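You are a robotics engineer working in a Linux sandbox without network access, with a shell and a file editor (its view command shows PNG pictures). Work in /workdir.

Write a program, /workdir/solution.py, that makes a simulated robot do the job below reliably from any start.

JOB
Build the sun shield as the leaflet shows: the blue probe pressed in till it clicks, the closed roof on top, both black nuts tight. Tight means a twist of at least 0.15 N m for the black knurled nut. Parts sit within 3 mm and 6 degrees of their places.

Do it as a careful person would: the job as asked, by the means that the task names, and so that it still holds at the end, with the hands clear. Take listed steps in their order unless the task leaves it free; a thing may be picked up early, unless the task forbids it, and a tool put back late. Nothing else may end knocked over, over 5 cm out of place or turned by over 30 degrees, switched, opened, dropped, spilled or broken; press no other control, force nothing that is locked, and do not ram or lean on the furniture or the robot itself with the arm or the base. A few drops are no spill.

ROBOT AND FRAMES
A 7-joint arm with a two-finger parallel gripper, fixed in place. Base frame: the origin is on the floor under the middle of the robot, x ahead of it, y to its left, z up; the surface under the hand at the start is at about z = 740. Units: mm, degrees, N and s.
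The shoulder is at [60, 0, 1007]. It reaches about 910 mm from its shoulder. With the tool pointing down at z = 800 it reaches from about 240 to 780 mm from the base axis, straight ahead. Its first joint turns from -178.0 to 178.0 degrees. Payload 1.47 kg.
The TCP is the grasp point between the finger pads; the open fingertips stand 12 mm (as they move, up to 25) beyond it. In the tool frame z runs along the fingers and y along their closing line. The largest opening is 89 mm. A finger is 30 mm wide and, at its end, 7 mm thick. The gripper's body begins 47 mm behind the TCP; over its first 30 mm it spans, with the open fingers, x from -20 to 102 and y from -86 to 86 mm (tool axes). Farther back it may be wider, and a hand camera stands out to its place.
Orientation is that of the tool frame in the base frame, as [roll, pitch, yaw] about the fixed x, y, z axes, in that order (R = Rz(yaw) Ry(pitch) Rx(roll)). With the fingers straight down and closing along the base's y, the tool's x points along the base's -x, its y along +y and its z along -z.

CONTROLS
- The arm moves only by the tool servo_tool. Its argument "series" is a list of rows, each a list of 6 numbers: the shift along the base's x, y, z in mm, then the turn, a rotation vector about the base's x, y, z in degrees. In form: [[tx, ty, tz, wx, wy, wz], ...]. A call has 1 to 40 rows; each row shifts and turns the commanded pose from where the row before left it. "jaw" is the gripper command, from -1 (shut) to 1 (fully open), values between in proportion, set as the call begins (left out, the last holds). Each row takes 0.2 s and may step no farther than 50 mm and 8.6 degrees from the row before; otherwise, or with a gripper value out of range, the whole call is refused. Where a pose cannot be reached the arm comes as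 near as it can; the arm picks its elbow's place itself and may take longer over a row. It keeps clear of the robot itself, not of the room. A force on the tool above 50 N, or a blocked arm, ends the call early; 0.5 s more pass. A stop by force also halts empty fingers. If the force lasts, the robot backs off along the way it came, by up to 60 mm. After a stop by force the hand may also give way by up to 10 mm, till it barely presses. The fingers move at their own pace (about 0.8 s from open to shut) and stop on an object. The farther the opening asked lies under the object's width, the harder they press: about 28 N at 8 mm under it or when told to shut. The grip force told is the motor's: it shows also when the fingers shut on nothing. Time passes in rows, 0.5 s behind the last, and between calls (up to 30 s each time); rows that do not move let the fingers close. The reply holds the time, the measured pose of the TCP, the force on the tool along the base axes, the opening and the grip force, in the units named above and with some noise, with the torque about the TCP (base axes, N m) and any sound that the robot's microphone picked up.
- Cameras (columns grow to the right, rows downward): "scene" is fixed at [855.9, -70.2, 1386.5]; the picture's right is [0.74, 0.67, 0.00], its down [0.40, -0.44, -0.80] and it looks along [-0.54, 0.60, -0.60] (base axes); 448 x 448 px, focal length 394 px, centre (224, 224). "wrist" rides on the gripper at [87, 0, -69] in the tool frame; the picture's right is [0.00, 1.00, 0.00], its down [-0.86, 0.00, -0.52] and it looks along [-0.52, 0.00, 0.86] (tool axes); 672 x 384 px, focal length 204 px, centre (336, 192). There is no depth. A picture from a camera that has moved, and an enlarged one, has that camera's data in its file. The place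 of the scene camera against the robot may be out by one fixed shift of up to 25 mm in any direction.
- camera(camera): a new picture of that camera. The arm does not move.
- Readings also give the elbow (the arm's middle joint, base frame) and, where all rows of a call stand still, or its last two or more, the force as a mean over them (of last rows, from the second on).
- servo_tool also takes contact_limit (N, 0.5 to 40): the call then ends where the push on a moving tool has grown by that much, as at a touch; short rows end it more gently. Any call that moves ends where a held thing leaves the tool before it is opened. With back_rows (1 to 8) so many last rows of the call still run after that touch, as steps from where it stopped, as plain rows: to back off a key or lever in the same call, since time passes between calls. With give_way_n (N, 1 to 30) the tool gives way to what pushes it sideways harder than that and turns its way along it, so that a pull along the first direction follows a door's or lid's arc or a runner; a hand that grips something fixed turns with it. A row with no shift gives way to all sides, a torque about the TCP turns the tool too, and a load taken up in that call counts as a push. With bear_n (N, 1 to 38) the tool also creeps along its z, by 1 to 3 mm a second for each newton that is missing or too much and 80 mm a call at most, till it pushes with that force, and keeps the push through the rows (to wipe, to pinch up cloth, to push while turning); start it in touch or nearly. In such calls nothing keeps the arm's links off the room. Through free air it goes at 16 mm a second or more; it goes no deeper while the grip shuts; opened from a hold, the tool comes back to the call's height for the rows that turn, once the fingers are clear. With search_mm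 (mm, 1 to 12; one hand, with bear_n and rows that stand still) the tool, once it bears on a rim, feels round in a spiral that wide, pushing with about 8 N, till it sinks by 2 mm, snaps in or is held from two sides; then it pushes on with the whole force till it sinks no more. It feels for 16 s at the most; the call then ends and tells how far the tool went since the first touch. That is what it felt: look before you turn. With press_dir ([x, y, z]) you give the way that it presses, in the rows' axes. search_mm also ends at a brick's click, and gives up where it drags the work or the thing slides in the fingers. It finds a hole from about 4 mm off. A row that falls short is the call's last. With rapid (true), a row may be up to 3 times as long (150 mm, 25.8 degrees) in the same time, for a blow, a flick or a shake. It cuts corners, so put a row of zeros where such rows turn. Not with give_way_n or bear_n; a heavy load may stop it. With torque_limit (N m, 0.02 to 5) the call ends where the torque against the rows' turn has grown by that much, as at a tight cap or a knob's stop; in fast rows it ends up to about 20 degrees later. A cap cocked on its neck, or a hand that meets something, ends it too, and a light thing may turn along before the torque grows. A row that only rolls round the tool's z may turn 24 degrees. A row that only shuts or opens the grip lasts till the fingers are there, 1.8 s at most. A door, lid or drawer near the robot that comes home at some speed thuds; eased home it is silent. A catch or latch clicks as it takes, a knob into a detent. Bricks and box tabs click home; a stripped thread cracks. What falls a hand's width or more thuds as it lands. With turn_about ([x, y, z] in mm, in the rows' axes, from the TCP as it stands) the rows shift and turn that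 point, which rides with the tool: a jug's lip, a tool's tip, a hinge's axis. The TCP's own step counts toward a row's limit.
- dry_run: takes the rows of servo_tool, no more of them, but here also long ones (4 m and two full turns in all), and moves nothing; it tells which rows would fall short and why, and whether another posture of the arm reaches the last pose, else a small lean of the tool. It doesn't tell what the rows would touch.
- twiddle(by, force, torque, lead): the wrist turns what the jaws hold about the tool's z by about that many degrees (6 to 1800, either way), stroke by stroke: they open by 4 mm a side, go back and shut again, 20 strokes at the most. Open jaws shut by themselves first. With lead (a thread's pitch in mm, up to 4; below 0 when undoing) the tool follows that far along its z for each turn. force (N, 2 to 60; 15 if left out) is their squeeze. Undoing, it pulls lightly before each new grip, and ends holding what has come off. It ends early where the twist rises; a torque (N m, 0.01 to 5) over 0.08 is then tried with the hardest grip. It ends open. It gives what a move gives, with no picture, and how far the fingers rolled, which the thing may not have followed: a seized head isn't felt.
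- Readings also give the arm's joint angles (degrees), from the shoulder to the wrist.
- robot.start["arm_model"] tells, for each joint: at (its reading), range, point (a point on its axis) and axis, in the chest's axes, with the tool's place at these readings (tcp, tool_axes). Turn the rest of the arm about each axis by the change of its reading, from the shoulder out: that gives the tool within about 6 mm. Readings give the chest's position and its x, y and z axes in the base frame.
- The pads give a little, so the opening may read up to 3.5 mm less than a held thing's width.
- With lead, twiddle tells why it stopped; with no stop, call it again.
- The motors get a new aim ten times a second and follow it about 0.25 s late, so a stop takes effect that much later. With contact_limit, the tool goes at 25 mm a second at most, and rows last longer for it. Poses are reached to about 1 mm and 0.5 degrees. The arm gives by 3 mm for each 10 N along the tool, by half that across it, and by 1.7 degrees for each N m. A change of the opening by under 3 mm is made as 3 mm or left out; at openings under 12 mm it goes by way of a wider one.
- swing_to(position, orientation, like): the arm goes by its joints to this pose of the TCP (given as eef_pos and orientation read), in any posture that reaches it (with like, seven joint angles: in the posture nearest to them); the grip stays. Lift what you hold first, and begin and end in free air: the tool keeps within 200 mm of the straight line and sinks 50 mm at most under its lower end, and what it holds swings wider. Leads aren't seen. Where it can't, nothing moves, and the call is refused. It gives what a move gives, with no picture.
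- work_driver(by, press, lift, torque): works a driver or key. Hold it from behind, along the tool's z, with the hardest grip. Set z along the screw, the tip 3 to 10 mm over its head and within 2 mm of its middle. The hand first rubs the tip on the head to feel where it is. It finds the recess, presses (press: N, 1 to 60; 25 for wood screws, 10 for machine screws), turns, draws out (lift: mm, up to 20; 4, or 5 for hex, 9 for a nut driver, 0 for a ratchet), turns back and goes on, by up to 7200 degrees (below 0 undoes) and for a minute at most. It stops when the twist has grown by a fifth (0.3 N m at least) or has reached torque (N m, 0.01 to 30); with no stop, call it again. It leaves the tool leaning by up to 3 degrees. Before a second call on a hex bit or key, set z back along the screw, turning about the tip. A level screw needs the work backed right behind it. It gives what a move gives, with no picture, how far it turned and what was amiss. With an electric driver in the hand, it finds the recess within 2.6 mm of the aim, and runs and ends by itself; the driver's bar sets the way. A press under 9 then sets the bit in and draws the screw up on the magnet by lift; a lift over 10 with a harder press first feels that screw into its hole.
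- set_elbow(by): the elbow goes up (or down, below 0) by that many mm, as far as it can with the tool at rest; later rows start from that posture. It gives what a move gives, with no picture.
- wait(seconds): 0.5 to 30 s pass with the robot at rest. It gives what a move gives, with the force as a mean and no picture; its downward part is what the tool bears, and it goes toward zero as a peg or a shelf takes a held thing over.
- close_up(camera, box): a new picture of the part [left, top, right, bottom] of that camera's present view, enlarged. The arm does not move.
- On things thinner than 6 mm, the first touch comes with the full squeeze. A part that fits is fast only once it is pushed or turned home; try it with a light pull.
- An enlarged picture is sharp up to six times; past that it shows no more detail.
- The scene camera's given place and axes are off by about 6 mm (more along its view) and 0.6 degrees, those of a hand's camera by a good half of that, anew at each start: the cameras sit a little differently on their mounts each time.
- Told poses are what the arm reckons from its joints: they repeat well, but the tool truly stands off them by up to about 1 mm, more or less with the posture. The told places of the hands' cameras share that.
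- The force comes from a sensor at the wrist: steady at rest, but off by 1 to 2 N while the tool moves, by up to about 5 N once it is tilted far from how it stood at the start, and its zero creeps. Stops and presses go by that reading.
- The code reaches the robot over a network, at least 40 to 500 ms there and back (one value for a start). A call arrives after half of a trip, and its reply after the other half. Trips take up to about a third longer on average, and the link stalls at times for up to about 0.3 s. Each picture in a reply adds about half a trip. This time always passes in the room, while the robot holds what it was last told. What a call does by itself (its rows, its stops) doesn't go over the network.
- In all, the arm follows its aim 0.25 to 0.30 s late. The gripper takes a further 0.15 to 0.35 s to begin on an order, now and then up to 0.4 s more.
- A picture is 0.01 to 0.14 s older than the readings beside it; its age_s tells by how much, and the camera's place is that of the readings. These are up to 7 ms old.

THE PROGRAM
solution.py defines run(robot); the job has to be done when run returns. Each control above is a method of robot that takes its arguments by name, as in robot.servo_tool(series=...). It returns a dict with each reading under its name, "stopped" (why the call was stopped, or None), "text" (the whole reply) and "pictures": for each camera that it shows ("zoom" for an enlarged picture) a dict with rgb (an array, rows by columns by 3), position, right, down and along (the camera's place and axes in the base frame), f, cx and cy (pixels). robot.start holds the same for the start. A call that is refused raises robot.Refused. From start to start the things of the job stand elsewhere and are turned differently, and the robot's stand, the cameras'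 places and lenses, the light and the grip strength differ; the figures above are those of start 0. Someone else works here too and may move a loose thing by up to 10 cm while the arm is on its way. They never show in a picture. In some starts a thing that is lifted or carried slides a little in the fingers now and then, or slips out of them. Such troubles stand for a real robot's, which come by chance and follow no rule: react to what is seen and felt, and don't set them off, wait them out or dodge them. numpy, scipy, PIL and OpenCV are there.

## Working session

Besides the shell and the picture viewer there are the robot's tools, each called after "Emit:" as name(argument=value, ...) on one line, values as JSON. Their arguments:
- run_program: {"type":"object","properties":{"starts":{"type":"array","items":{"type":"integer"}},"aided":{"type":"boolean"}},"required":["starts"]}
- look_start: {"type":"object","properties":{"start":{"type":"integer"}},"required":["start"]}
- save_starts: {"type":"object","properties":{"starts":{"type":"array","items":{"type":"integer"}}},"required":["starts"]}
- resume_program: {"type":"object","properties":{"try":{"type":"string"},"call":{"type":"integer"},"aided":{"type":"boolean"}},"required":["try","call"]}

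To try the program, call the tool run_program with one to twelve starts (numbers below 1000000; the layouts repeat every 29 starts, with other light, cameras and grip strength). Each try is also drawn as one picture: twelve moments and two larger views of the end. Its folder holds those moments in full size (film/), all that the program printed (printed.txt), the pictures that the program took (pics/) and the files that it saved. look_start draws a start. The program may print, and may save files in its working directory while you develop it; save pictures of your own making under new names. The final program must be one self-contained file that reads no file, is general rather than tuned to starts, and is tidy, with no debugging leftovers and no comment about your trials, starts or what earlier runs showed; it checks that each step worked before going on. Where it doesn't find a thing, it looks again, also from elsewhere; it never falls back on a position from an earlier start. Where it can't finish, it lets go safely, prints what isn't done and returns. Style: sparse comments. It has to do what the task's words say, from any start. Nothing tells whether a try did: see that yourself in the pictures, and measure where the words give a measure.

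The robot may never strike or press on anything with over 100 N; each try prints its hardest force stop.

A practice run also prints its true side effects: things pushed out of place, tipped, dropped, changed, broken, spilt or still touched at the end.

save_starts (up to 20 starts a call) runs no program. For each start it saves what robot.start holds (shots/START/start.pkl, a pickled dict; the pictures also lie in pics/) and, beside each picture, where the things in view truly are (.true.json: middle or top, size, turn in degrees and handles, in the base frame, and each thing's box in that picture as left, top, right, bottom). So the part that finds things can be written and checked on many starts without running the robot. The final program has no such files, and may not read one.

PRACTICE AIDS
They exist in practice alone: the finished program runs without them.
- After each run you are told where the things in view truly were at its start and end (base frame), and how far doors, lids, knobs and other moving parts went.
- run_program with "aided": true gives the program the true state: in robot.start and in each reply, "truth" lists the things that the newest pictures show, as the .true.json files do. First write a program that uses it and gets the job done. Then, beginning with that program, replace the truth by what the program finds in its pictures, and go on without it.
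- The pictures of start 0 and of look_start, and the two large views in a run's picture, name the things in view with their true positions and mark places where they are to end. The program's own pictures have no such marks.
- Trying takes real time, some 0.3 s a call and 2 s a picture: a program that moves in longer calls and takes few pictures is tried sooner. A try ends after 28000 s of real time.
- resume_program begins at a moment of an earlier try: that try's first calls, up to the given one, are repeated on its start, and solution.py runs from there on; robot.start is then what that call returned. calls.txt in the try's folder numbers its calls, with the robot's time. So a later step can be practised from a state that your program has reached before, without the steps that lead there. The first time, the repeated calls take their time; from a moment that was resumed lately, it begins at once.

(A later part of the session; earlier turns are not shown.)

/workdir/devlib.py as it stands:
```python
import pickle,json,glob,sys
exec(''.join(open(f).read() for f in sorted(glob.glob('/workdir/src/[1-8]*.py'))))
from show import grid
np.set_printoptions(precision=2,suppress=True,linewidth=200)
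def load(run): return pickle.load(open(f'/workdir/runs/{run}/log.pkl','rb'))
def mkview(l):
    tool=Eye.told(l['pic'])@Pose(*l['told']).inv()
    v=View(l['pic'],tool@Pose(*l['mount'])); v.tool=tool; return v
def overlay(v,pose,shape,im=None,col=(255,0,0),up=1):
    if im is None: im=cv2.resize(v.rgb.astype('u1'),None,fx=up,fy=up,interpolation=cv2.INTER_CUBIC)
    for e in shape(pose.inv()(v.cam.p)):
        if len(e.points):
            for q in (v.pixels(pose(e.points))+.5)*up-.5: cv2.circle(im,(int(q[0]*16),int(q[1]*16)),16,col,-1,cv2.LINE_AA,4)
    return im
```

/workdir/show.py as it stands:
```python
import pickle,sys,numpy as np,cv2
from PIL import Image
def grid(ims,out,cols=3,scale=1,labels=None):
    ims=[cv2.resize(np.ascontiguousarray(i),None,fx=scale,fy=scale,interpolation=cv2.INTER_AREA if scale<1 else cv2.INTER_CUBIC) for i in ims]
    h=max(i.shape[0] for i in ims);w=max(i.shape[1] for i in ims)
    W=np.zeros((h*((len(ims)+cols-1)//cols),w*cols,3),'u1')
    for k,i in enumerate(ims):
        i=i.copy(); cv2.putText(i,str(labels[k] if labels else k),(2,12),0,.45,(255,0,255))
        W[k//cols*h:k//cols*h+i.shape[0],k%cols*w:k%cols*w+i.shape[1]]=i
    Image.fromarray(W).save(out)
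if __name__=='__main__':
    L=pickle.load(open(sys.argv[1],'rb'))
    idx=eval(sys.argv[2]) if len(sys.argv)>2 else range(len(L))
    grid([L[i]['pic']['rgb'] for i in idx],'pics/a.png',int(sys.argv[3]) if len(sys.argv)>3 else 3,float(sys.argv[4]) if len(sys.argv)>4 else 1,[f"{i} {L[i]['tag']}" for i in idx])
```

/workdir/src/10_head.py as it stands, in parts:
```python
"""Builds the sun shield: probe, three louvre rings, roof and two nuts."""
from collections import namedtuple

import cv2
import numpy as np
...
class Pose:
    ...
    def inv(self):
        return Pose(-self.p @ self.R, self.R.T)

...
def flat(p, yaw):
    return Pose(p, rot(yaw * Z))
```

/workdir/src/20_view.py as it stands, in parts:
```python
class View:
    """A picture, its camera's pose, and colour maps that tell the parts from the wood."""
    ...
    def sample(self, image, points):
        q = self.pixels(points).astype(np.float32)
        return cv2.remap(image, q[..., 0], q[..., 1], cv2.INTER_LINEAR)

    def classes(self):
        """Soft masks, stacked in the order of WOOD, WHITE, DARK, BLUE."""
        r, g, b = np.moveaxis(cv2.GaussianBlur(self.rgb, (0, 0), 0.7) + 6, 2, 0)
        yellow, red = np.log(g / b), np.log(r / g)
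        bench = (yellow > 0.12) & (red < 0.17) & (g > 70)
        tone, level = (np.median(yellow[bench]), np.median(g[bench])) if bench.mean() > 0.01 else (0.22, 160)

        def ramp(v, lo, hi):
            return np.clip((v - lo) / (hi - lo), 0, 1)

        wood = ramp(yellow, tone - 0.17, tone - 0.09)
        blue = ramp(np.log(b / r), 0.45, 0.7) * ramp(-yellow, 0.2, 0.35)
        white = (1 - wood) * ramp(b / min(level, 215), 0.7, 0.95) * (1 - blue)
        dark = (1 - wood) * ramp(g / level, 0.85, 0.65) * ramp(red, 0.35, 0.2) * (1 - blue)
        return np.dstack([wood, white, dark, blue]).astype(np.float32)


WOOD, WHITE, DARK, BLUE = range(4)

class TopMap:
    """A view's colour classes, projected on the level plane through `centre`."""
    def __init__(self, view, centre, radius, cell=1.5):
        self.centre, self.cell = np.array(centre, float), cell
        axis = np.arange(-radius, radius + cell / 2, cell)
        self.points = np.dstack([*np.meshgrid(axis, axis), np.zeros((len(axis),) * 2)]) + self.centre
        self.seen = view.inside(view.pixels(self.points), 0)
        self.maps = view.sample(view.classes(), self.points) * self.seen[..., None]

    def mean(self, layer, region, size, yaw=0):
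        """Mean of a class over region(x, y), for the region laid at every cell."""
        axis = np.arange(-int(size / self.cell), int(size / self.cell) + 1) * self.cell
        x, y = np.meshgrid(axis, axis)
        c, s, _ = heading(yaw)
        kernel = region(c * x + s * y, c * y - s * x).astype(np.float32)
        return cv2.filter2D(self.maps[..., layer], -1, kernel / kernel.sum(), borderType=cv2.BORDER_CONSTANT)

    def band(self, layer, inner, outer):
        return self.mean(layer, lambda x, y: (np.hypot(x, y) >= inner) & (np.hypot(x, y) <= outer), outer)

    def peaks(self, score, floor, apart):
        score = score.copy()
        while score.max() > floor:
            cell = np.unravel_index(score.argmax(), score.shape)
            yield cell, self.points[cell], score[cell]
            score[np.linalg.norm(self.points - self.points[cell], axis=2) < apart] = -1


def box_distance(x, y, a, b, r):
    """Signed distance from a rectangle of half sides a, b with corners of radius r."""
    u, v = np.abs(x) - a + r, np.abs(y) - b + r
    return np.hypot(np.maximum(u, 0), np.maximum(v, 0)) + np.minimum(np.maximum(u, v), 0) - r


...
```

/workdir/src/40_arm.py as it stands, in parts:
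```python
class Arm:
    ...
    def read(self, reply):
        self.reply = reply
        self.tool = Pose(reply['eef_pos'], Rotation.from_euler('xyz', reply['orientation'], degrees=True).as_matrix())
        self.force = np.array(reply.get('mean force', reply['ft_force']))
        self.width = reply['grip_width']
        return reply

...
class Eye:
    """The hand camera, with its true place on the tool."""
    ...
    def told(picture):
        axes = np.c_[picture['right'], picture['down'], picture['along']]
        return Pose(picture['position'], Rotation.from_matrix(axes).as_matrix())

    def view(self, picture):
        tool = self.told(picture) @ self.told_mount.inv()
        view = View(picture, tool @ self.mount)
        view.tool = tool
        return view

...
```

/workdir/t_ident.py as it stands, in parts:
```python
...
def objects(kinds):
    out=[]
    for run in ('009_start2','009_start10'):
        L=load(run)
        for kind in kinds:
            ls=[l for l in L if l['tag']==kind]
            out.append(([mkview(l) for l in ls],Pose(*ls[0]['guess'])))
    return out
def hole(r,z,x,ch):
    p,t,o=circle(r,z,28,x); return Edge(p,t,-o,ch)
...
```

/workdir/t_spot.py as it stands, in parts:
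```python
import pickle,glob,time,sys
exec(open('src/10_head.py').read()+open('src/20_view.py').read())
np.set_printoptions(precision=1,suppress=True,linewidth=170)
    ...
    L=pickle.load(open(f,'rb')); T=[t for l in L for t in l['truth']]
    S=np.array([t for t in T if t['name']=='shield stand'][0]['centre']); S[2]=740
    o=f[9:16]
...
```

```bash
cd /workdir && head -30 runs/011_start2/printed.txt; sed -n '44,90p' runs/011_start2/trace.txt | cut -c1-420; echo ...; grep -n -A1 -B3 twidd runs/011_start2/trace.txt | cut -c1-520
```

```text
42.5 calibrate [ 0.23 -1.19 -2.91  0.25  0.46 -0.15  1.41  5.9   0.41 -0.01] 0.8729076255424675 4
42.5 stand [312.27 423.28 740.41] -45.00575667383194
52.1 lying probe [458.23 301.08 747.91] 1.0
53.6 lying probe [458.23 301.08 747.91] 0.0
55.7 down True [0.11 0.12 0.16]
58.5 held [-4.58 -0.   22.86] d [-1.53 -0.01 -3.07] [0.06 4.24 0.13] 0.20454545454545456 0.0
64.6 held [-3.63  0.15 21.18] d [ 0.95  0.15 -1.68] [0.02 0.39 0.04] 0.2727272727272727 0.0
66.5 held [-2.64  0.04 21.84] d [ 1.   -0.11  0.67] [-0.01 -1.66 -0.04] 0.07954545454545454 0.0
69.6 settled [-0.21 -0.31 -0.21]
73.3 ins False [-0.19 -0.01 48.27] [ 0.5 -0.5  1.1]
73.3 held [ 0.13  0.02 23.72] d [ 2.77 -0.02  1.87] [ 0.01 -4.15 -0.01] 0.07954545454545454 0.0
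75.5 ins False [-0.27  1.33 50.05] [ 0.6 -0.4  1.3]
75.5 held [ 0.42  0.03 23.85] d [0.29 0.01 0.14] [0.   0.62 0.01] 0.07954545454545454 0.0
77.7 ins False [-0.14  1.15 50.24] [-0.7 -1.7  2.6]
77.7 held [ 0.88  0.04 24.1 ] d [0.46 0.01 0.24] [0.   0.49 0.01] 0.07954545454545454 0.0
92.6 press 4 [-0.08  0.08 79.28] [ 0.2 -0.1  0.2]
93.5 press 15 [-0.01  0.01 79.28] [ 0.13 -0.1   0.23]
94.4 press 30 [-0.08  0.12 79.28] [ 0.1  -0.14  0.22]
105.5 lying ring [139.58 419.93 740.41] 0.9875
106.9 lying ring [139.84 419.78 740.41] 0.95625
109.2 down True [-0.33 -0.01  0.23]
112.8 held [ 4.59  0.26 23.5 ] d [-0.19  0.01 -0.49] [-0.17  0.27 -0.  ] 0.825 56.0
118.4 held [ 4.49  0.3  23.64] d [-0.09  0.03  0.14] [ 0.    0.01 -0.02] 0.83125 56.0
123.3 settled [-0.09  0.19  0.33]
131.7 seat False [ 0.15  0.37 46.34] [-0.07 -0.32  0.67]
144.5 lying ring [179.78 601.8  740.41] 0.98125
146.6 lying ring [179.57 601.53 740.41] 0.9
149.0 down True [0.75 0.37 0.13]
152.3 held [ 4.13  0.24 24.02] d [-0.16  0.78 -0.15] [-0.08  0.21 -0.03] 0.89375 56.0
158.2 held [ 4.05  0.29 24.1 ] d [-0.09  0.05  0.07] [-0.17 -0.03 -0.04] 0.825 56.0
44 48.5 servo hold_still<jaws<pick {'jaw': -0.33} [272.0, 370.9, 1066.7] [179.9, -16.2, 53.7] F [0.06, -0.21, -0.03] [0.04, -0.01, 0.0] w 29.7 0.0 [ 59 -23   2 128  -2  59   8] 
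45 50.8 swing swing<travel<pick  [455.8, 311.8, 945.1] [-179.9, 21.9, 108.1] F [-0.2, 0.0, 0.3] [0.01, -0.02, 0.01] w 29.7 0.1 [ 46  15   0 101 -20  75 -54] 
46 52.1 servo move<travel<pick  [455.2, 312.6, 840.5] [-179.9, 22.0, 108.0] F [-0.1, -0.1, 0.1] [0.02, -0.01, 0.0] w 29.7 0.1 [ 46  23   1 108 -22  61 -49] 
47    pic 15 close<pick<probe
48 53.6 servo move<pick<probe  [454.9, 313.0, 800.2] [-179.9, 22.0, 105.1] F [0.0, -0.1, 0.2] [0.02, 0.0, 0.0] w 29.7 0.0 [ 45  28   0 108 -22  58 -45] 
49    pic 16 close<pick<probe
50 55.7 servo feel<pick<probe {'contact_limit': 6} [455.1, 313.2, 770.8] [-179.9, 22.0, 105.1] F [0.0, 0.0, 0.5] [0.02, 0.01, 0.0] w 29.7 0.0 [ 45  31   0 109 -23  54 -44] 
51    pic 17 close<pick<probe
52 57.2 servo hold_still<jaws<pick {'jaw': -1.0} [455.0, 313.2, 770.8] [-179.9, 22.0, 105.1] F [-0.05, -0.11, 0.41] [0.04, 0.01, 0.01] w 0.0 22.8 [ 45  31   0 109 -23  54 -44] 
53 58.5 servo move<pick<probe  [455.0, 313.5, 800.9] [-179.9, 21.9, 105.1] F [-0.2, -0.1, 0.0] [0.01, -0.03, 0.02] w 0.0 22.2 [ 45  28   1 108 -23  58 -45] 
54    pic 18 close<inhand<pick
55 60.3 servo move<rise<travel  [454.8, 312.6, 944.9] [-179.9, 21.9, 105.2] F [0.1, -0.1, -0.1] [0.02, 0.01, 0.0] w 0.0 23.2 [ 44  16   3 100 -20  77 -51] 
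56 63.7 swing swing<travel<probe  [299.4, 410.2, 944.9] [179.5, -63.8, 45.4] F [0.3, -0.7, -0.2] [0.04, 0.01, 0.13] w 0.0 23.1 [ 73   5   6 159  41 -51 -12] 
57 64.6 servo move<travel<probe  [299.2, 410.4, 914.4] [179.4, -63.8, 45.4] F [0.6, -0.4, -0.5] [0.04, 0.01, 0.13] w 0.0 23.0 [ 72  12   5 159  36 -57  -7] 
58    pic 19 close<inhand<probe
59 66.5 servo move<probe<run  [299.7, 411.2, 844.5] [179.2, -63.2, 45.6] F [0.4, -0.3, -0.1] [0.01, 0.02, 0.09] w 0.0 23.0 [ 74  30   2 155  30 -68   2] 
60    pic 20 close<inhand<probe
61 67.8 servo move<settle<probe  [298.6, 409.8, 832.8] [-179.9, -65.0, 44.7] F [0.4, -0.4, 0.0] [0.02, 0.02, 0.12] w 0.0 22.5 [ 73  34   2 154  28 -73   4] 
62 68.7 servo move<settle<probe  [299.0, 410.1, 836.8] [-179.9, -65.0, 44.8] F [0.2, -0.4, -0.4] [0.05, -0.02, 0.09] w 0.0 23.1 [ 73  34   2 154  28 -72   3] 
63 69.6 servo move<settle<probe  [298.8, 409.8, 832.8] [-179.9, -65.0, 44.7] F [0.5, -0.4, -0.2] [0.03, 0.02, 0.12] w 0.0 23.1 [ 73  34   2 154  28 -73   4] 
64    pic 21 close<probe<run
65    pic 22 wide<probe<run
66 73.3 servo feel<probe<run {'contact_limit': 5} [298.8, 410.1, 820.2] [-179.8, -65.3, 44.6] F [0.5, -0.5, 1.1] [0.01, 0.03, 0.12] w 0.0 22.4 [ 73  38   1 153  28 -75   5] ["stopped in row 13: the force on the tool changed by as much as was asked; the commanded pose now lies on the row's line, as far along as the tool got"]
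67    pic 23 close<inhand<probe
68 75.5 servo feel<probe<run {'contact_limit': 10} [298.7, 410.1, 820.2] [-179.8, -65.3, 44.6] F [0.6, -0.4, 1.3] [0.06, -0.02, 0.12] w 0.0 22.9 [ 73  38   2 153  28 -75   5] ["stopped in row 6: the force on the tool changed by as much as was asked; the commanded pose now lies on the row's line, as far along as the tool got"]
69    pic 24 close<inhand<probe
70 77.7 servo feel<probe<run {'contact_limit': 15} [298.3, 409.6, 820.2] [-179.9, -65.3, 44.6] F [-0.7, -1.7, 2.6] [0.05, -0.02, 0.1] w 0.0 22.2 [ 73  38   2 153  28 -75   5] ["stopped in row 7: the force on the tool changed by as much as was asked; the commanded pose now lies on the row's line, as far along as the tool got"]
71    pic 25 close<inhand<probe
72 79.3 servo hold_still<jaws<probe {'jaw': -0.51} [298.6, 410.0, 818.9] [-179.9, -65.2, 44.7] F [-0.31, -0.76, 1.82] [0.04, 0.0, 0.11] w 22.1 0.1 [ 73  38   2 153  28 -75   5] 
73 80.8 servo move<probe<run  [274.7, 385.8, 829.8] [-179.8, -65.3, 44.6] F [0.5, -0.5, -0.4] [0.05, 0.0, 0.13] w 22.1 0.1 [ 74  36   4 159  31 -78   6] 
74    pic 26 close<probe<run
75 82.3 servo move<rise<probe  [273.9, 385.6, 944.3] [179.9, -64.9, 45.0] F [0.5, -0.5, -0.3] [0.04, 0.0, 0.13] w 22.1 0.0 [ 76   2   8 165  44 -55 -10] 
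76 83.6 servo hold_still<jaws<probe {'jaw': -1.0} [274.1, 385.6, 944.6] [179.9, -64.9, 44.9] F [0.52, -0.45, -0.28] [0.02, 0.02, 0.11] w 0.0 22.7 [ 76   2   8 165  44 -55 -10] 
77 86.8 swing swing<travel<probe  [312.2, 422.9, 945.0] [-179.9, 0.2, -45.1] F [-0.1, -0.1, 0.0] [0.02, -0.03, 0.0] w 0.0 23.8 [ 61   5  -2 114   0  60 104] 
78 87.9 servo move<travel<probe  [312.3, 423.7, 874.1] [-179.9, 0.2, -45.0] F [0.1, -0.1, 0.2] [0.02, 0.0, 0.0] w 0.0 23.2 [ 60  11  -1 120   0  49 104] 
79 92.6 servo feel<probe<run {'contact_limit': 4} [312.3, 423.3, 843.9] [-179.9, 0.2, -45.0] F [0.2, -0.1, 0.2] [0.02, 0.02, 0.01] w 0.0 22.9 [ 60  14  -1 122   0  44 104] 
80 93.5 servo feel<probe<run {'contact_limit': 15} [312.3, 423.2, 843.9] [-179.9, 0.2, -45.0] F [0.13, -0.1, 0.23] [0.03, 0.02, 0.0] w 0.0 22.8 [ 60  14  -1 122   0  44 104] 
81 94.4 servo feel<probe<run {'contact_limit': 30} [312.3, 423.3, 843.9] [-179.8, 0.2, -45.0] F [0.1, -0.14, 0.22] [0.02, 0.03, 0.01] w 0.0 22.7 [ 60  14  -1 122   0  44 104] 
82 95.8 servo move<rise<probe  [311.8, 423.5, 945.4] [-179.8, 0.2, -45.0] F [-0.2, -0.1, 0.2] [0.01, -0.03, 0.0] w 0.0 22.8 [ 60   5   0 114   0  60 104] 
83 98.6 swing swing<travel<survey  [272.1, 370.3, 1066.5] [-179.9, -16.0, 53.5] F [0.2, 0.0, -0.1] [0.01, 0.02, 0.02] w 0.0 22.5 [ 61 -23   0 128  -2  59   8] 
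84    pic 27 wide<survey<pick
85 101.8 servo hold_still<jaws<pick {'jaw': 0.57} [272.2, 370.4, 1066.5] [-179.9, -16.0, 53.4] F [0.07, -0.09, -0.08] [0.02, 0.02, 0.01] w 70.3 0.1 [ 61 -23   0 128  -2  59   8] 
86 104.2 swing swing<travel<pick  [144.1, 418.6, 944.9] [179.8, 0.0, 150.1] F [0.0, 0.0, 0.1] [0.0, -0.01, 0.0] w 70.3 0.1 [ 77  -7   2 128   0  58 -72] 
87 105.5 servo move<travel<pick  [144.5, 419.1, 834.5] [-179.9, 0.1, 149.9] F [0.2, -0.1, 0.4] [0.03, 0.02, 0.0] w 70.3 0.1 [ 76   4   3 136   0  40 -71] 
88    pic 28 close<pick<run
89 106.9 servo move<pick<run  [143.5, 417.6, 794.2] [-179.9, 0.1, 148.9] F [0.1, -0.1, 0.4] [0.02, 0.02, 0.01] w 70.3 0.0 [ 75   9   3 138  -1  33 -69] 
90    pic 29 close<pick<run
...
217-217 273.1 servo feel<run<<module> {'contact_limit': 4} [334.6, 401.7, 891.3] [-180.0, 0.1, 53.4] F [1.2, -1.4, 0.0] [-0.08, 0.03, -0.02] w 23.5 28.2 [ 55   8   1 120   0  52   2] ["stopped in row 10: the force on the tool changed by as much as was asked; the commanded pose now lies on the row's line, as far along as the tool got"]
218-218 274.4 servo hold_still<run<<module>  [334.6, 401.8, 891.4] [179.9, 0.2, 53.4] F [0.99, -3.08, 0.58] [-0.12, 0.07, -0.01] w 23.5 28.4 [ 55   8   1 120   0  52   2] 
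219-219    pic 61 close<run<<module>
220:220 323.4 twidd run<<module><_run_code {'by': 720, 'torque': 0.2, 'lead': 1.0, 'force': 15} [334.7, 401.8, 890.0] [179.7, -0.8, 53.6] F [0.15, 0.14, 0.27] [-0.01, 0.01, 0.0] w 35.3 0.0 [ 38   8  19 121  -4  51   5] ['fingers rolled: 720.0', 'strokes: 6']
221-221    pic 62 close<run<<module>
222:222 374.4 twidd run<<module><_run_code {'by': 720, 'torque': 0.2, 'lead': 1.0, 'force': 15} [334.6, 400.8, 888.1] [-179.9, -1.2, 53.6] F [-0.01, 0.35, 0.58] [-0.03, 0.03, 0.01] w 35.3 0.1 [ 32   8  24 122  -4  50   5] ['fingers rolled: 720.0', 'strokes: 6']
223-223    pic 63 close<run<<module>
224:224 424.2 twidd run<<module><_run_code {'by': 720, 'torque': 0.2, 'lead': 1.0, 'force': 15} [334.7, 399.8, 887.0] [-179.3, -1.8, 53.4] F [-0.23, 0.18, 0.63] [-0.01, -0.02, 0.0] w 35.3 0.1 [ 30   8  26 123  -4  48   5] ['fingers rolled: 720.0', 'strokes: 6']
225-225    pic 64 close<run<<module>
226:226 437.8 twidd run<<module><_run_code {'by': 720, 'torque': 0.2, 'lead': 1.0, 'force': 15} [334.5, 399.8, 887.0] [-178.8, -1.7, 30.5] F [-0.06, 0.15, 0.63] [0.01, 0.0, 0.0] w 35.3 0.0 [ 32   8  24 123  -4  48  28] ['fingers rolled: 17.0', 'strokes: 2', 'stopped: the twist at the wrist rose to the torque asked for']
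227-227    pic 65 close<run<<module>
--
248-248 462.7 servo feel<run<<module> {'contact_limit': 4} [292.0, 445.3, 900.0] [-179.9, 0.1, 53.8] F [-0.2, -0.1, 1.0] [-0.07, -0.02, 0.0] w 24.9 28.1 [ 61  10   2 116   0  54   9] ["stopped in row 6: the force on the tool changed by as much as was asked; the commanded pose now lies on the row's line, as far along as the tool got"]
249-249 464.0 servo hold_still<run<<module>  [292.0, 445.4, 900.1] [-179.9, 0.1, 53.8] F [0.0, -0.26, 0.73] [-0.04, -0.02, 0.0] w 24.9 28.3 [ 61  10   2 116   0  54   9] 
250-250    pic 73 close<run<<module>
251:251 485.0 twidd run<<module><_run_code {'by': 720, 'torque': 0.2, 'lead': 1.0, 'force': 15} [290.7, 446.5, 897.8] [-179.8, -0.1, 83.7] F [0.02, 0.04, 0.71] [-0.01, 0.0, 0.0] w 0.0 22.5 [ 53  11  10 116  -2  54 -19] ['heard: thud', 'fingers rolled: 150.0', 'strokes: 2', 'stopped: the grip shut on nothing']
252-252    pic 74 close<run<<module>
```

```bash
cd /workdir && python3 show.py runs/011_start2/log.pkl "range(15,27)" 3 0.7
```

```text
(no output)
```

View /workdir/pics/a.png

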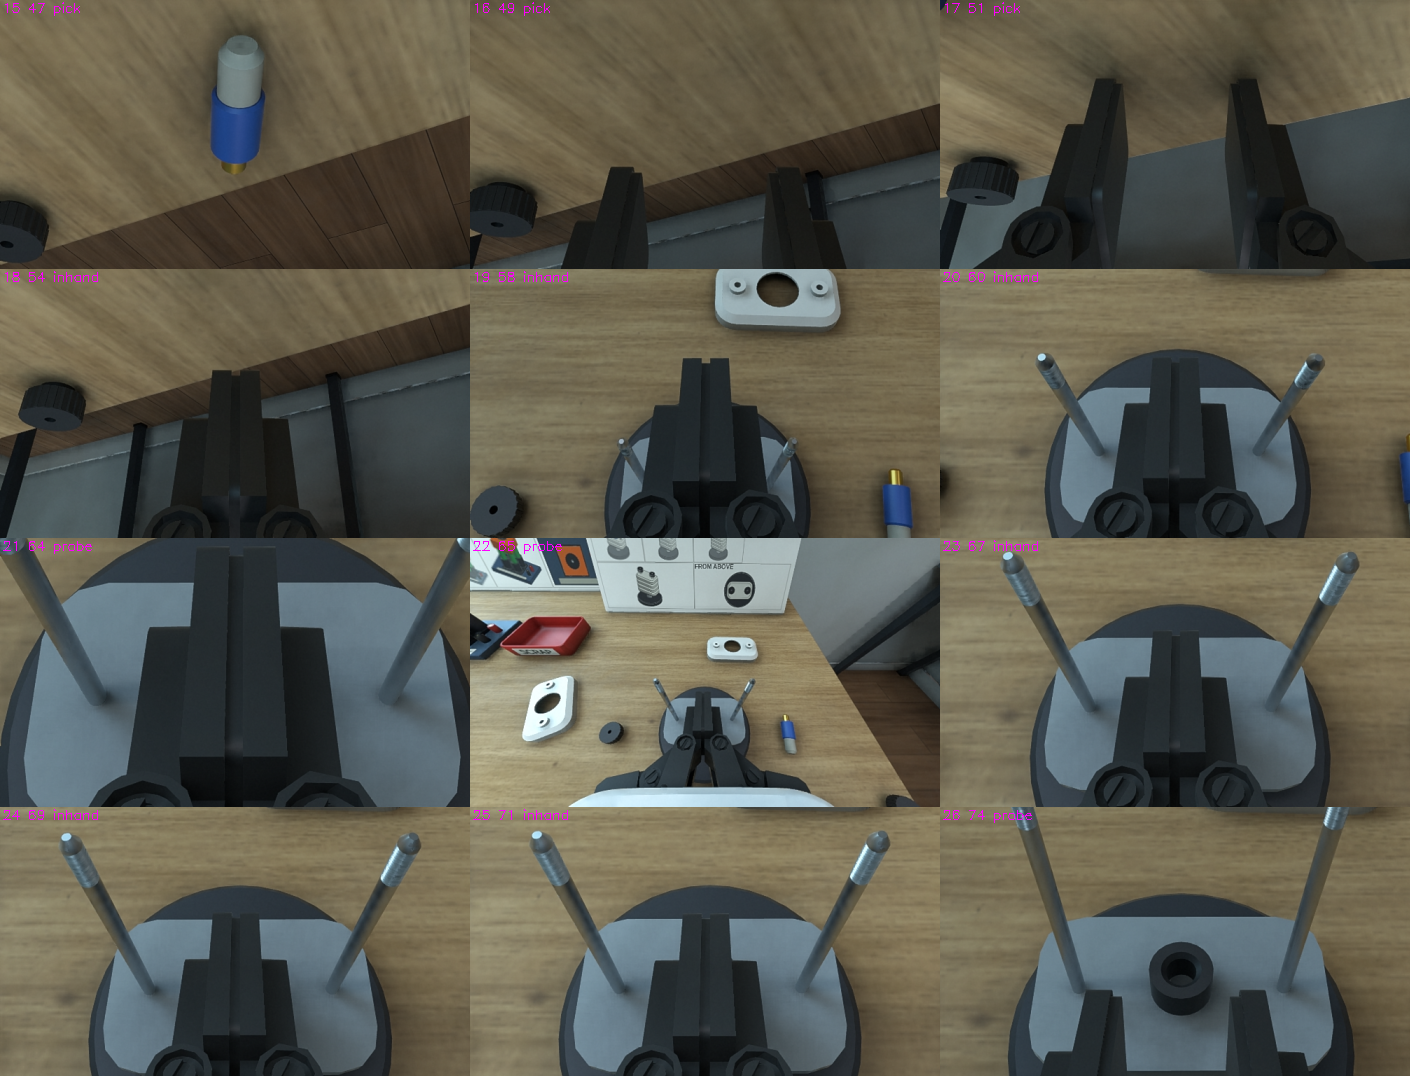

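```bash
cd /workdir && grep -A1 'settle' runs/011_start2/trace.txt | cut -c1-190 | grep -v pic | tail -52; python3 show.py runs/011_start2/log.pkl "range(57,75)" 4 0.5
```

```text
61 67.8 servo move<settle<probe  [298.6, 409.8, 832.8] [-179.9, -65.0, 44.7] F [0.4, -0.4, 0.0] [0.02, 0.02, 0.12] w 0.0 22.5 [ 73  34   2 154  28 -73   4] 
62 68.7 servo move<settle<probe  [299.0, 410.1, 836.8] [-179.9, -65.0, 44.8] F [0.2, -0.4, -0.4] [0.05, -0.02, 0.09] w 0.0 23.1 [ 73  34   2 154  28 -72   3] 
63 69.6 servo move<settle<probe  [298.8, 409.8, 832.8] [-179.9, -65.0, 44.7] F [0.5, -0.4, -0.2] [0.03, 0.02, 0.12] w 0.0 23.1 [ 73  34   2 154  28 -73   4] 
--
100 119.6 servo move<settle<run  [315.1, 420.7, 900.5] [-179.9, 0.1, 134.8] F [0.0, 0.0, 0.1] [-0.01, 0.01, 0.0] w 56.0 27.9 [ 64   8  -6 118   1  54 -77] 
101 120.5 servo move<settle<run  [314.8, 420.1, 904.6] [-179.9, 0.1, 134.8] F [0.2, 0.0, -0.1] [0.0, 0.03, 0.0] w 56.0 27.1 [ 64   8  -6 118   1  54 -77] 
102 121.3 servo move<settle<run  [315.9, 419.7, 899.7] [-179.8, 0.1, 134.8] F [0.1, 0.1, 0.1] [-0.01, 0.01, 0.01] w 56.0 27.5 [ 64   9  -6 118   1  54 -77] 
103 122.4 servo move<settle<run  [315.8, 419.7, 904.2] [-179.9, 0.1, 134.8] F [0.1, 0.1, 0.0] [-0.01, 0.02, 0.01] w 56.0 27.5 [ 64   8  -6 118   1  54 -77] 
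104 123.3 servo move<settle<run  [315.1, 420.2, 900.4] [-179.9, 0.1, 134.9] F [0.2, 0.1, 0.1] [-0.01, 0.02, 0.0] w 56.0 28.4 [ 64   8  -6 118   1  54 -77] 
105 130.4 servo feel<run<<module> {'contact_limit': 6} [315.5, 420.0, 810.4] [-179.8, 0.1, 134.9] F [-0.1, -0.6, 0.9] [0.0, -0.02, 0.01] w 56.0 28.3 [ 63  17  -4 123   2  40 -77] ["stopped i
--
127 159.4 servo move<settle<run  [314.5, 420.6, 900.2] [-179.8, 0.3, 135.2] F [0.3, 0.1, 0.1] [-0.02, 0.03, 0.0] w 56.0 27.8 [ 54   9   5 118  -1  54 -75] 
128 160.3 servo move<settle<run  [314.9, 420.9, 904.0] [-179.8, 0.3, 135.2] F [0.0, 0.1, 0.0] [-0.02, 0.0, 0.01] w 56.0 27.4 [ 54   8   5 118  -1  54 -76] 
129 161.2 servo move<settle<run  [314.7, 420.9, 900.1] [-179.8, 0.3, 135.2] F [0.2, 0.2, 0.0] [-0.02, 0.02, 0.01] w 56.0 27.3 [ 54   9   5 118  -1  54 -75] 
130 162.1 servo move<settle<run  [314.6, 420.5, 903.9] [-179.8, 0.3, 135.2] F [0.1, -0.1, 0.1] [0.01, 0.02, 0.01] w 56.0 28.3 [ 54   8   5 118  -1  54 -76] 
131 163.8 servo move<settle<run  [315.3, 420.0, 901.5] [-179.8, 0.3, 135.2] F [0.2, 0.0, 0.0] [0.0, 0.03, 0.01] w 56.0 27.5 [ 54   8   5 118  -1  54 -76] 
132 164.7 servo move<settle<run  [315.3, 419.9, 905.8] [-179.8, 0.3, 135.2] F [0.1, 0.2, 0.0] [-0.03, 0.01, 0.0] w 56.0 27.9 [ 54   8   5 118  -1  55 -76] 
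133 165.5 servo move<settle<run  [315.6, 420.4, 900.3] [-179.8, 0.3, 135.2] F [0.0, -0.1, -0.1] [0.0, 0.01, 0.01] w 56.0 27.9 [ 54   9   5 118  -1  54 -76] 
134 166.4 servo move<settle<run  [315.6, 420.2, 904.5] [-179.8, 0.3, 135.2] F [0.1, -0.2, 0.1] [0.02, 0.01, 0.0] w 56.0 27.8 [ 54   8   5 118  -1  54 -76] 
135 167.3 servo move<settle<run  [314.0, 419.9, 900.8] [-179.8, 0.3, 135.2] F [0.2, 0.2, 0.1] [-0.03, 0.03, 0.01] w 56.0 28.1 [ 54   8   5 118  -1  54 -75] 
136 173.3 servo feel<run<<module> {'contact_limit': 6} [315.3, 420.1, 828.7] [-179.8, 0.3, 135.2] F [-0.1, -0.5, 1.1] [0.01, 0.02, 0.01] w 56.0 27.6 [ 57  15   2 122  -1  43 -76] ["stopped i
--
158 200.8 servo move<settle<run  [315.7, 420.6, 900.8] [-179.8, 0.3, 135.0] F [0.2, 0.0, 0.4] [0.0, 0.04, 0.01] w 56.0 27.4 [ 52   9   7 118  -2  54 -75] 
159 201.7 servo move<settle<run  [315.6, 420.4, 904.7] [-179.7, 0.3, 135.0] F [0.2, 0.1, 0.0] [-0.03, 0.03, 0.01] w 56.0 27.7 [ 52   8   7 118  -2  55 -75] 
160 202.5 servo move<settle<run  [315.2, 419.5, 900.0] [-179.7, 0.4, 135.0] F [0.1, -0.1, 0.1] [0.02, 0.01, 0.01] w 56.0 28.1 [ 52   9   7 118  -2  54 -75] 
161 203.4 servo move<settle<run  [315.9, 420.4, 904.1] [-179.7, 0.3, 135.0] F [0.4, 0.1, 0.1] [-0.01, 0.06, 0.0] w 56.0 27.5 [ 52   8   7 118  -2  54 -75] 
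162 204.3 servo move<settle<run  [315.0, 420.9, 900.1] [-179.8, 0.3, 135.0] F [0.3, 0.1, 0.0] [-0.02, 0.04, 0.01] w 56.0 28.4 [ 52   9   7 118  -2  54 -75] 
163 205.2 servo move<settle<run  [314.9, 420.7, 904.1] [-179.8, 0.3, 135.0] F [0.1, 0.1, 0.0] [-0.02, 0.02, 0.01] w 56.0 27.9 [ 52   8   7 118  -2  54 -75] 
164 206.1 servo move<settle<run  [314.6, 420.2, 899.8] [-179.8, 0.3, 135.0] F [0.3, 0.4, 0.2] [-0.05, 0.02, 0.01] w 56.0 27.5 [ 52   9   7 118  -2  54 -75] 
165 206.9 servo move<settle<run  [314.5, 420.1, 904.0] [-179.8, 0.3, 135.0] F [0.1, 0.2, 0.0] [-0.03, 0.01, 0.0] w 56.0 27.7 [ 52   8   7 118  -2  54 -75] 
166 207.8 servo move<settle<run  [314.4, 420.1, 900.4] [-179.7, 0.3, 135.0] F [0.1, 0.2, 0.0] [-0.03, 0.01, 0.01] w 56.0 27.7 [ 52   9   7 118  -2  54 -75] 
167 212.5 servo feel<run<<module> {'contact_limit': 6} [315.7, 420.3, 846.3] [-179.7, 0.3, 135.0] F [0.2, 0.0, 0.5] [-0.01, 0.04, 0.01] w 56.0 27.7 [ 57  14   2 121  -1  46 -76] ["stopped in
--
189 238.4 servo move<settle<run  [315.2, 419.2, 901.2] [179.8, 0.3, 134.3] F [0.2, 0.4, 0.0] [-0.06, 0.02, 0.01] w 56.0 27.8 [ 59   8   0 118   0  53 -75] 
190 239.3 servo move<settle<run  [315.0, 419.2, 904.7] [179.8, 0.3, 134.3] F [0.3, 0.2, -0.1] [-0.03, 0.05, 0.0] w 56.0 27.7 [ 59   8   0 118   0  54 -75] 
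191 240.2 servo move<settle<run  [315.3, 419.3, 900.1] [179.8, 0.3, 134.3] F [0.1, 0.2, 0.2] [-0.03, 0.0, 0.01] w 56.0 27.7 [ 59   8   0 119   0  53 -75] 
192 241.1 servo move<settle<run  [315.3, 418.9, 903.9] [179.8, 0.3, 134.3] F [0.2, 0.3, 0.1] [-0.05, 0.03, 0.01] w 56.0 27.8 [ 59   8   0 118   0  54 -75] 
193 241.9 servo move<settle<run  [315.7, 419.9, 900.5] [179.8, 0.3, 134.3] F [0.2, 0.1, 0.1] [-0.02, 0.02, 0.01] w 56.0 28.0 [ 59   8   0 118   0  53 -75] 
194 245.7 servo feel<run<<module> {'contact_limit': 6} [315.6, 419.8, 864.5] [179.7, 0.1, 134.5] F [0.3, -0.4, 1.1] [-0.03, 0.07, 0.02] w 56.0 27.9 [ 58  11   0 121   0  48 -76] ["stopped in
--
216 270.5 servo move<settle<run  [334.2, 403.4, 903.4] [-180.0, 0.0, 53.5] F [0.1, 0.3, 0.1] [-0.05, 0.0, 0.01] w 23.5 28.3 [ 55   7   1 119   0  54   2] 
217 273.1 servo feel<run<<module> {'contact_limit': 4} [334.6, 401.7, 891.3] [-180.0, 0.1, 53.4] F [1.2, -1.4, 0.0] [-0.08, 0.03, -0.02] w 23.5 28.2 [ 55   8   1 120   0  52   2] ["stopped i
--
247 460.8 servo move<settle<run  [291.6, 445.3, 904.8] [-179.8, 0.1, 53.8] F [-0.2, 0.3, 0.7] [-0.02, -0.04, 0.0] w 24.9 28.0 [ 61  10   2 116   0  55   9] 
248 462.7 servo feel<run<<module> {'contact_limit': 4} [292.0, 445.3, 900.0] [-179.9, 0.1, 53.8] F [-0.2, -0.1, 1.0] [-0.07, -0.02, 0.0] w 24.9 28.1 [ 61  10   2 116   0  54   9] ["stopped i
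```

View /workdir/pics/a.png

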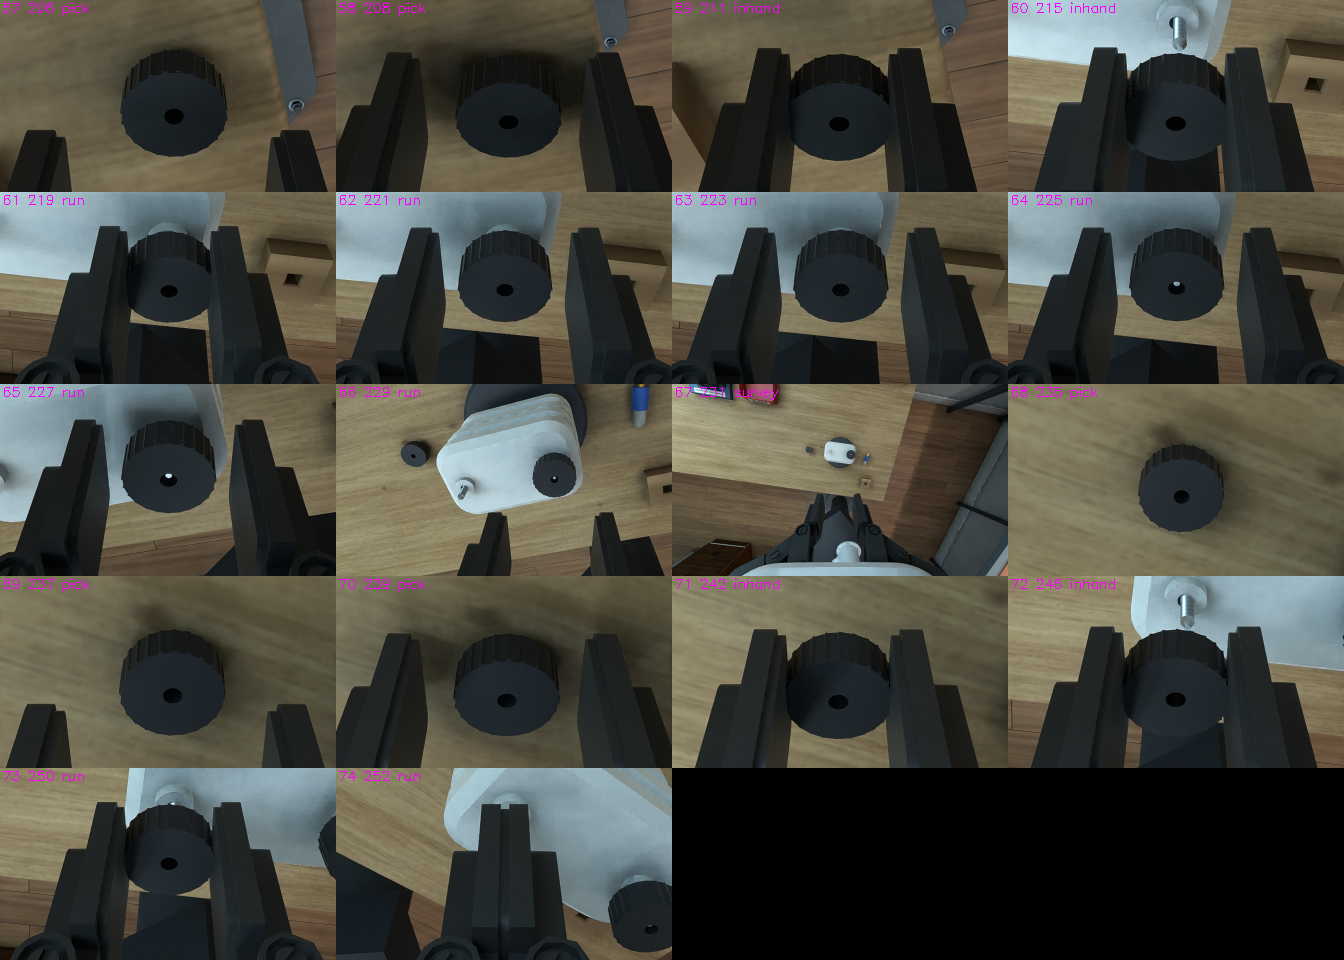

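```bash
cd /workdir && cat > t_h.py <<'EOF'
from devlib import *
ims=[]
def plain(v,top):
    rgb=v.sample(cv2.GaussianBlur(v.rgb,(0,0),1.0),top.points)+6
    r,g,b=np.moveaxis(np.log(rgb),2,0)
    red,yel=r-g,g-b
    bench=(yel>.12)&(red<.2)&(g>4.2)&top.seen
    dr,dy=red-np.median(red[bench]),yel-np.median(yel[bench])
    return dr,dy,g-np.median(g[bench])
runs=['009_start2','009_start10','008_start3','008_start8']
for run in runs:
    L=load(run); l=[l for l in L if 'run' in l['tag']][0]; v=mkview(l)
    S=np.array([t['centre'] for t in l['truth'] if t['name']=='shield stand'][0]); S[2]=754
    top=TopMap(v,S,330,2.0)
    dr,dy,dg=plain(v,top)
    ims.append(v.sample(v.rgb,top.points).astype('u1')[::-1])
    for a,k in ((dr,1200),(dy,600),(dg,200)): ims.append(np.repeat(np.clip(128+a*k,0,255).astype('u1')[::-1,:,None],3,2))
grid(ims,'pics/a.png',4)
EOF
python3 t_h.py
```

```text
(no output)
```

View /workdir/pics/a.png

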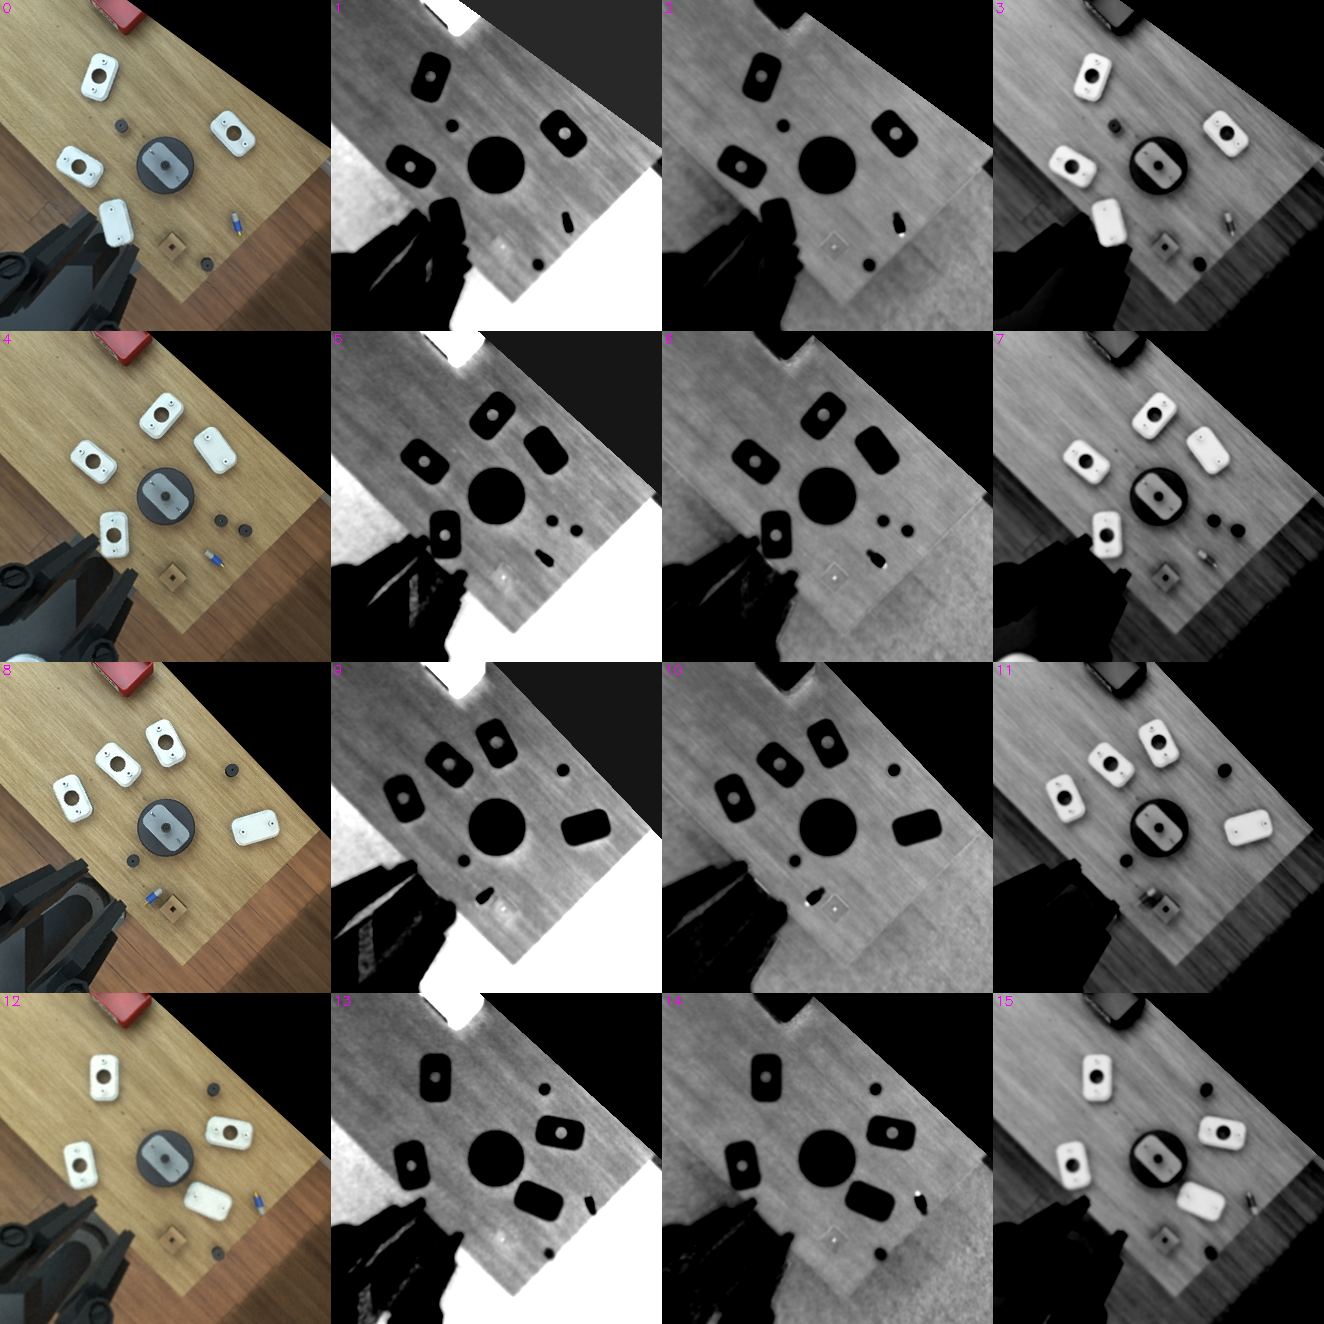

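```bash
cd /workdir && python3 - <<'EOF'
s=open('src/20_view.py').read()
s=s.replace('''        self.maps = view.sample(view.classes(), self.points) * self.seen[..., None]
''','''        self.maps = view.sample(view.classes, self.points) * self.seen[..., None]
''')
s=s.replace('''    def classes(self):
        """Soft masks, stacked in the order of WOOD, WHITE, DARK, BLUE."""''','''    @cached_property
    def classes(self):
        """Maps stacked in the order of WOOD, WHITE, DARK, BLUE (soft masks), REDNESS and SHADE."""''')
s=s.replace("np.dstack([wood, white, dark, blue])","np.dstack([wood, white, dark, blue, red, np.log(g / level)])")
s=s.replace("WOOD, WHITE, DARK, BLUE = range(4)","WOOD, WHITE, DARK, BLUE, REDNESS, SHADE = range(6)")
s=s.rstrip('\n')+'''


class Ground(TopMap):
    """What is bare bench round a place, and what stands on it."""

    def __init__(self, view, centre, radius):
        super().__init__(view, centre + 13 * Z, radius, 2.0)
        wood, redness = self.maps[..., WOOD] > 0.5, self.band(REDNESS, 0, 2)
        tone = np.percentile(redness[wood], 15) if wood.any() else 0
        bare = (wood & (redness < tone + 0.095)).astype(np.uint8)
        bare = cv2.morphologyEx(bare, cv2.MORPH_OPEN, np.ones((3, 3)))
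        top = np.zeros_like(bare)
        for patch in cv2.findContours(bare, cv2.RETR_EXTERNAL, cv2.CHAIN_APPROX_SIMPLE)[0]:
            if cv2.contourArea(patch) > 0.04 * bare.size:
                cv2.fillConvexPoly(top, cv2.convexHull(patch), 1)
        bare &= top & ~self.wooden_blocks()
        self.clutter = cv2.erode(top, np.ones((5, 5))) & (1 - bare)
        self.room = self.cell * cv2.distanceTransform(np.pad(bare, 1), cv2.DIST_L2, 5)[1:-1, 1:-1]
        self.inland = self.cell * cv2.distanceTransform(1 - bare, cv2.DIST_L2, 5)

    def wooden_blocks(self):
        """The probe holder has the bench's colour, and gives itself away by its dark hole."""
        blocks = np.zeros(self.seen.shape, bool)
        score = (self.band(SHADE, 8, 15) - self.band(SHADE, 0, 3)) * (self.band(WOOD, 0, 17) > 0.9)
        for cell, p, _ in self.peaks(score, 0.3, 30):
            contrast = {yaw: (self.mean(SHADE, lambda x, y: abs(box_distance(x, y, 20, 20, 0) + 2.5) < 2, 36, yaw)
                              - self.mean(SHADE, lambda x, y: abs(box_distance(x, y, 20, 20, 0) - 2.5) < 2, 36, yaw))[cell]
                        for yaw in range(0, 90, 6)}
            local = flat(p, max(contrast, key=contrast.get)).inv()(self.points)
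            blocks |= box_distance(local[..., 0], local[..., 1], 21, 21, 0) < 0
        return blocks

    def at(self, image, points):
        """A map's values under some points."""
        cells = np.rint((points[:, :2] - self.points[0, 0, :2]) / self.cell).astype(int)
        column, row = np.clip(cells, 0, len(image) - 1).T
        return image[row, column]


'''
open('src/20_view.py','w').write(s)
s=open('src/10_head.py').read()
s=s.replace("from collections import namedtuple\n","from collections import namedtuple\nfrom functools import cached_property\n")
open('src/10_head.py','w').write(s)
s=open('src/50_job.py').read()
s=s.replace("view.classes()","view.classes")
open('src/50_job.py','w').write(s)
EOF
cat > t_h.py <<'EOF'
from devlib import *
ims=[]
def pic(v,S,r):
    G=Ground(v,S,r); a=v.sample(v.rgb,G.points).astype('u1')
    a[G.clutter>0]=a[G.clutter>0]//2+np.array([127,0,127],'u1'); a[(G.room==0)&(G.clutter==0)]//=3
    return a[::-1]
for run in ['009_start2','009_start10','008_start3','008_start8']+[f'007_start{k}' for k in (30,31,33,34,35,36,39,40)]:
    L=load(run); l=[l for l in L if 'run' in l['tag'] or 'survey' in l['tag']][0]
    v=mkview(l) if 'told' in l else View(l['pic'],Eye.told(l['pic']))
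    S=np.array([t['centre'] for t in l['truth'] if t['name']=='shield stand'][0]); S[2]=740
    ims.append(pic(v,S,330))
grid(ims,'pics/a.png',4)
EOF
python3 t_h.py; python3 --version
```

```text
Python 3.13.15
```

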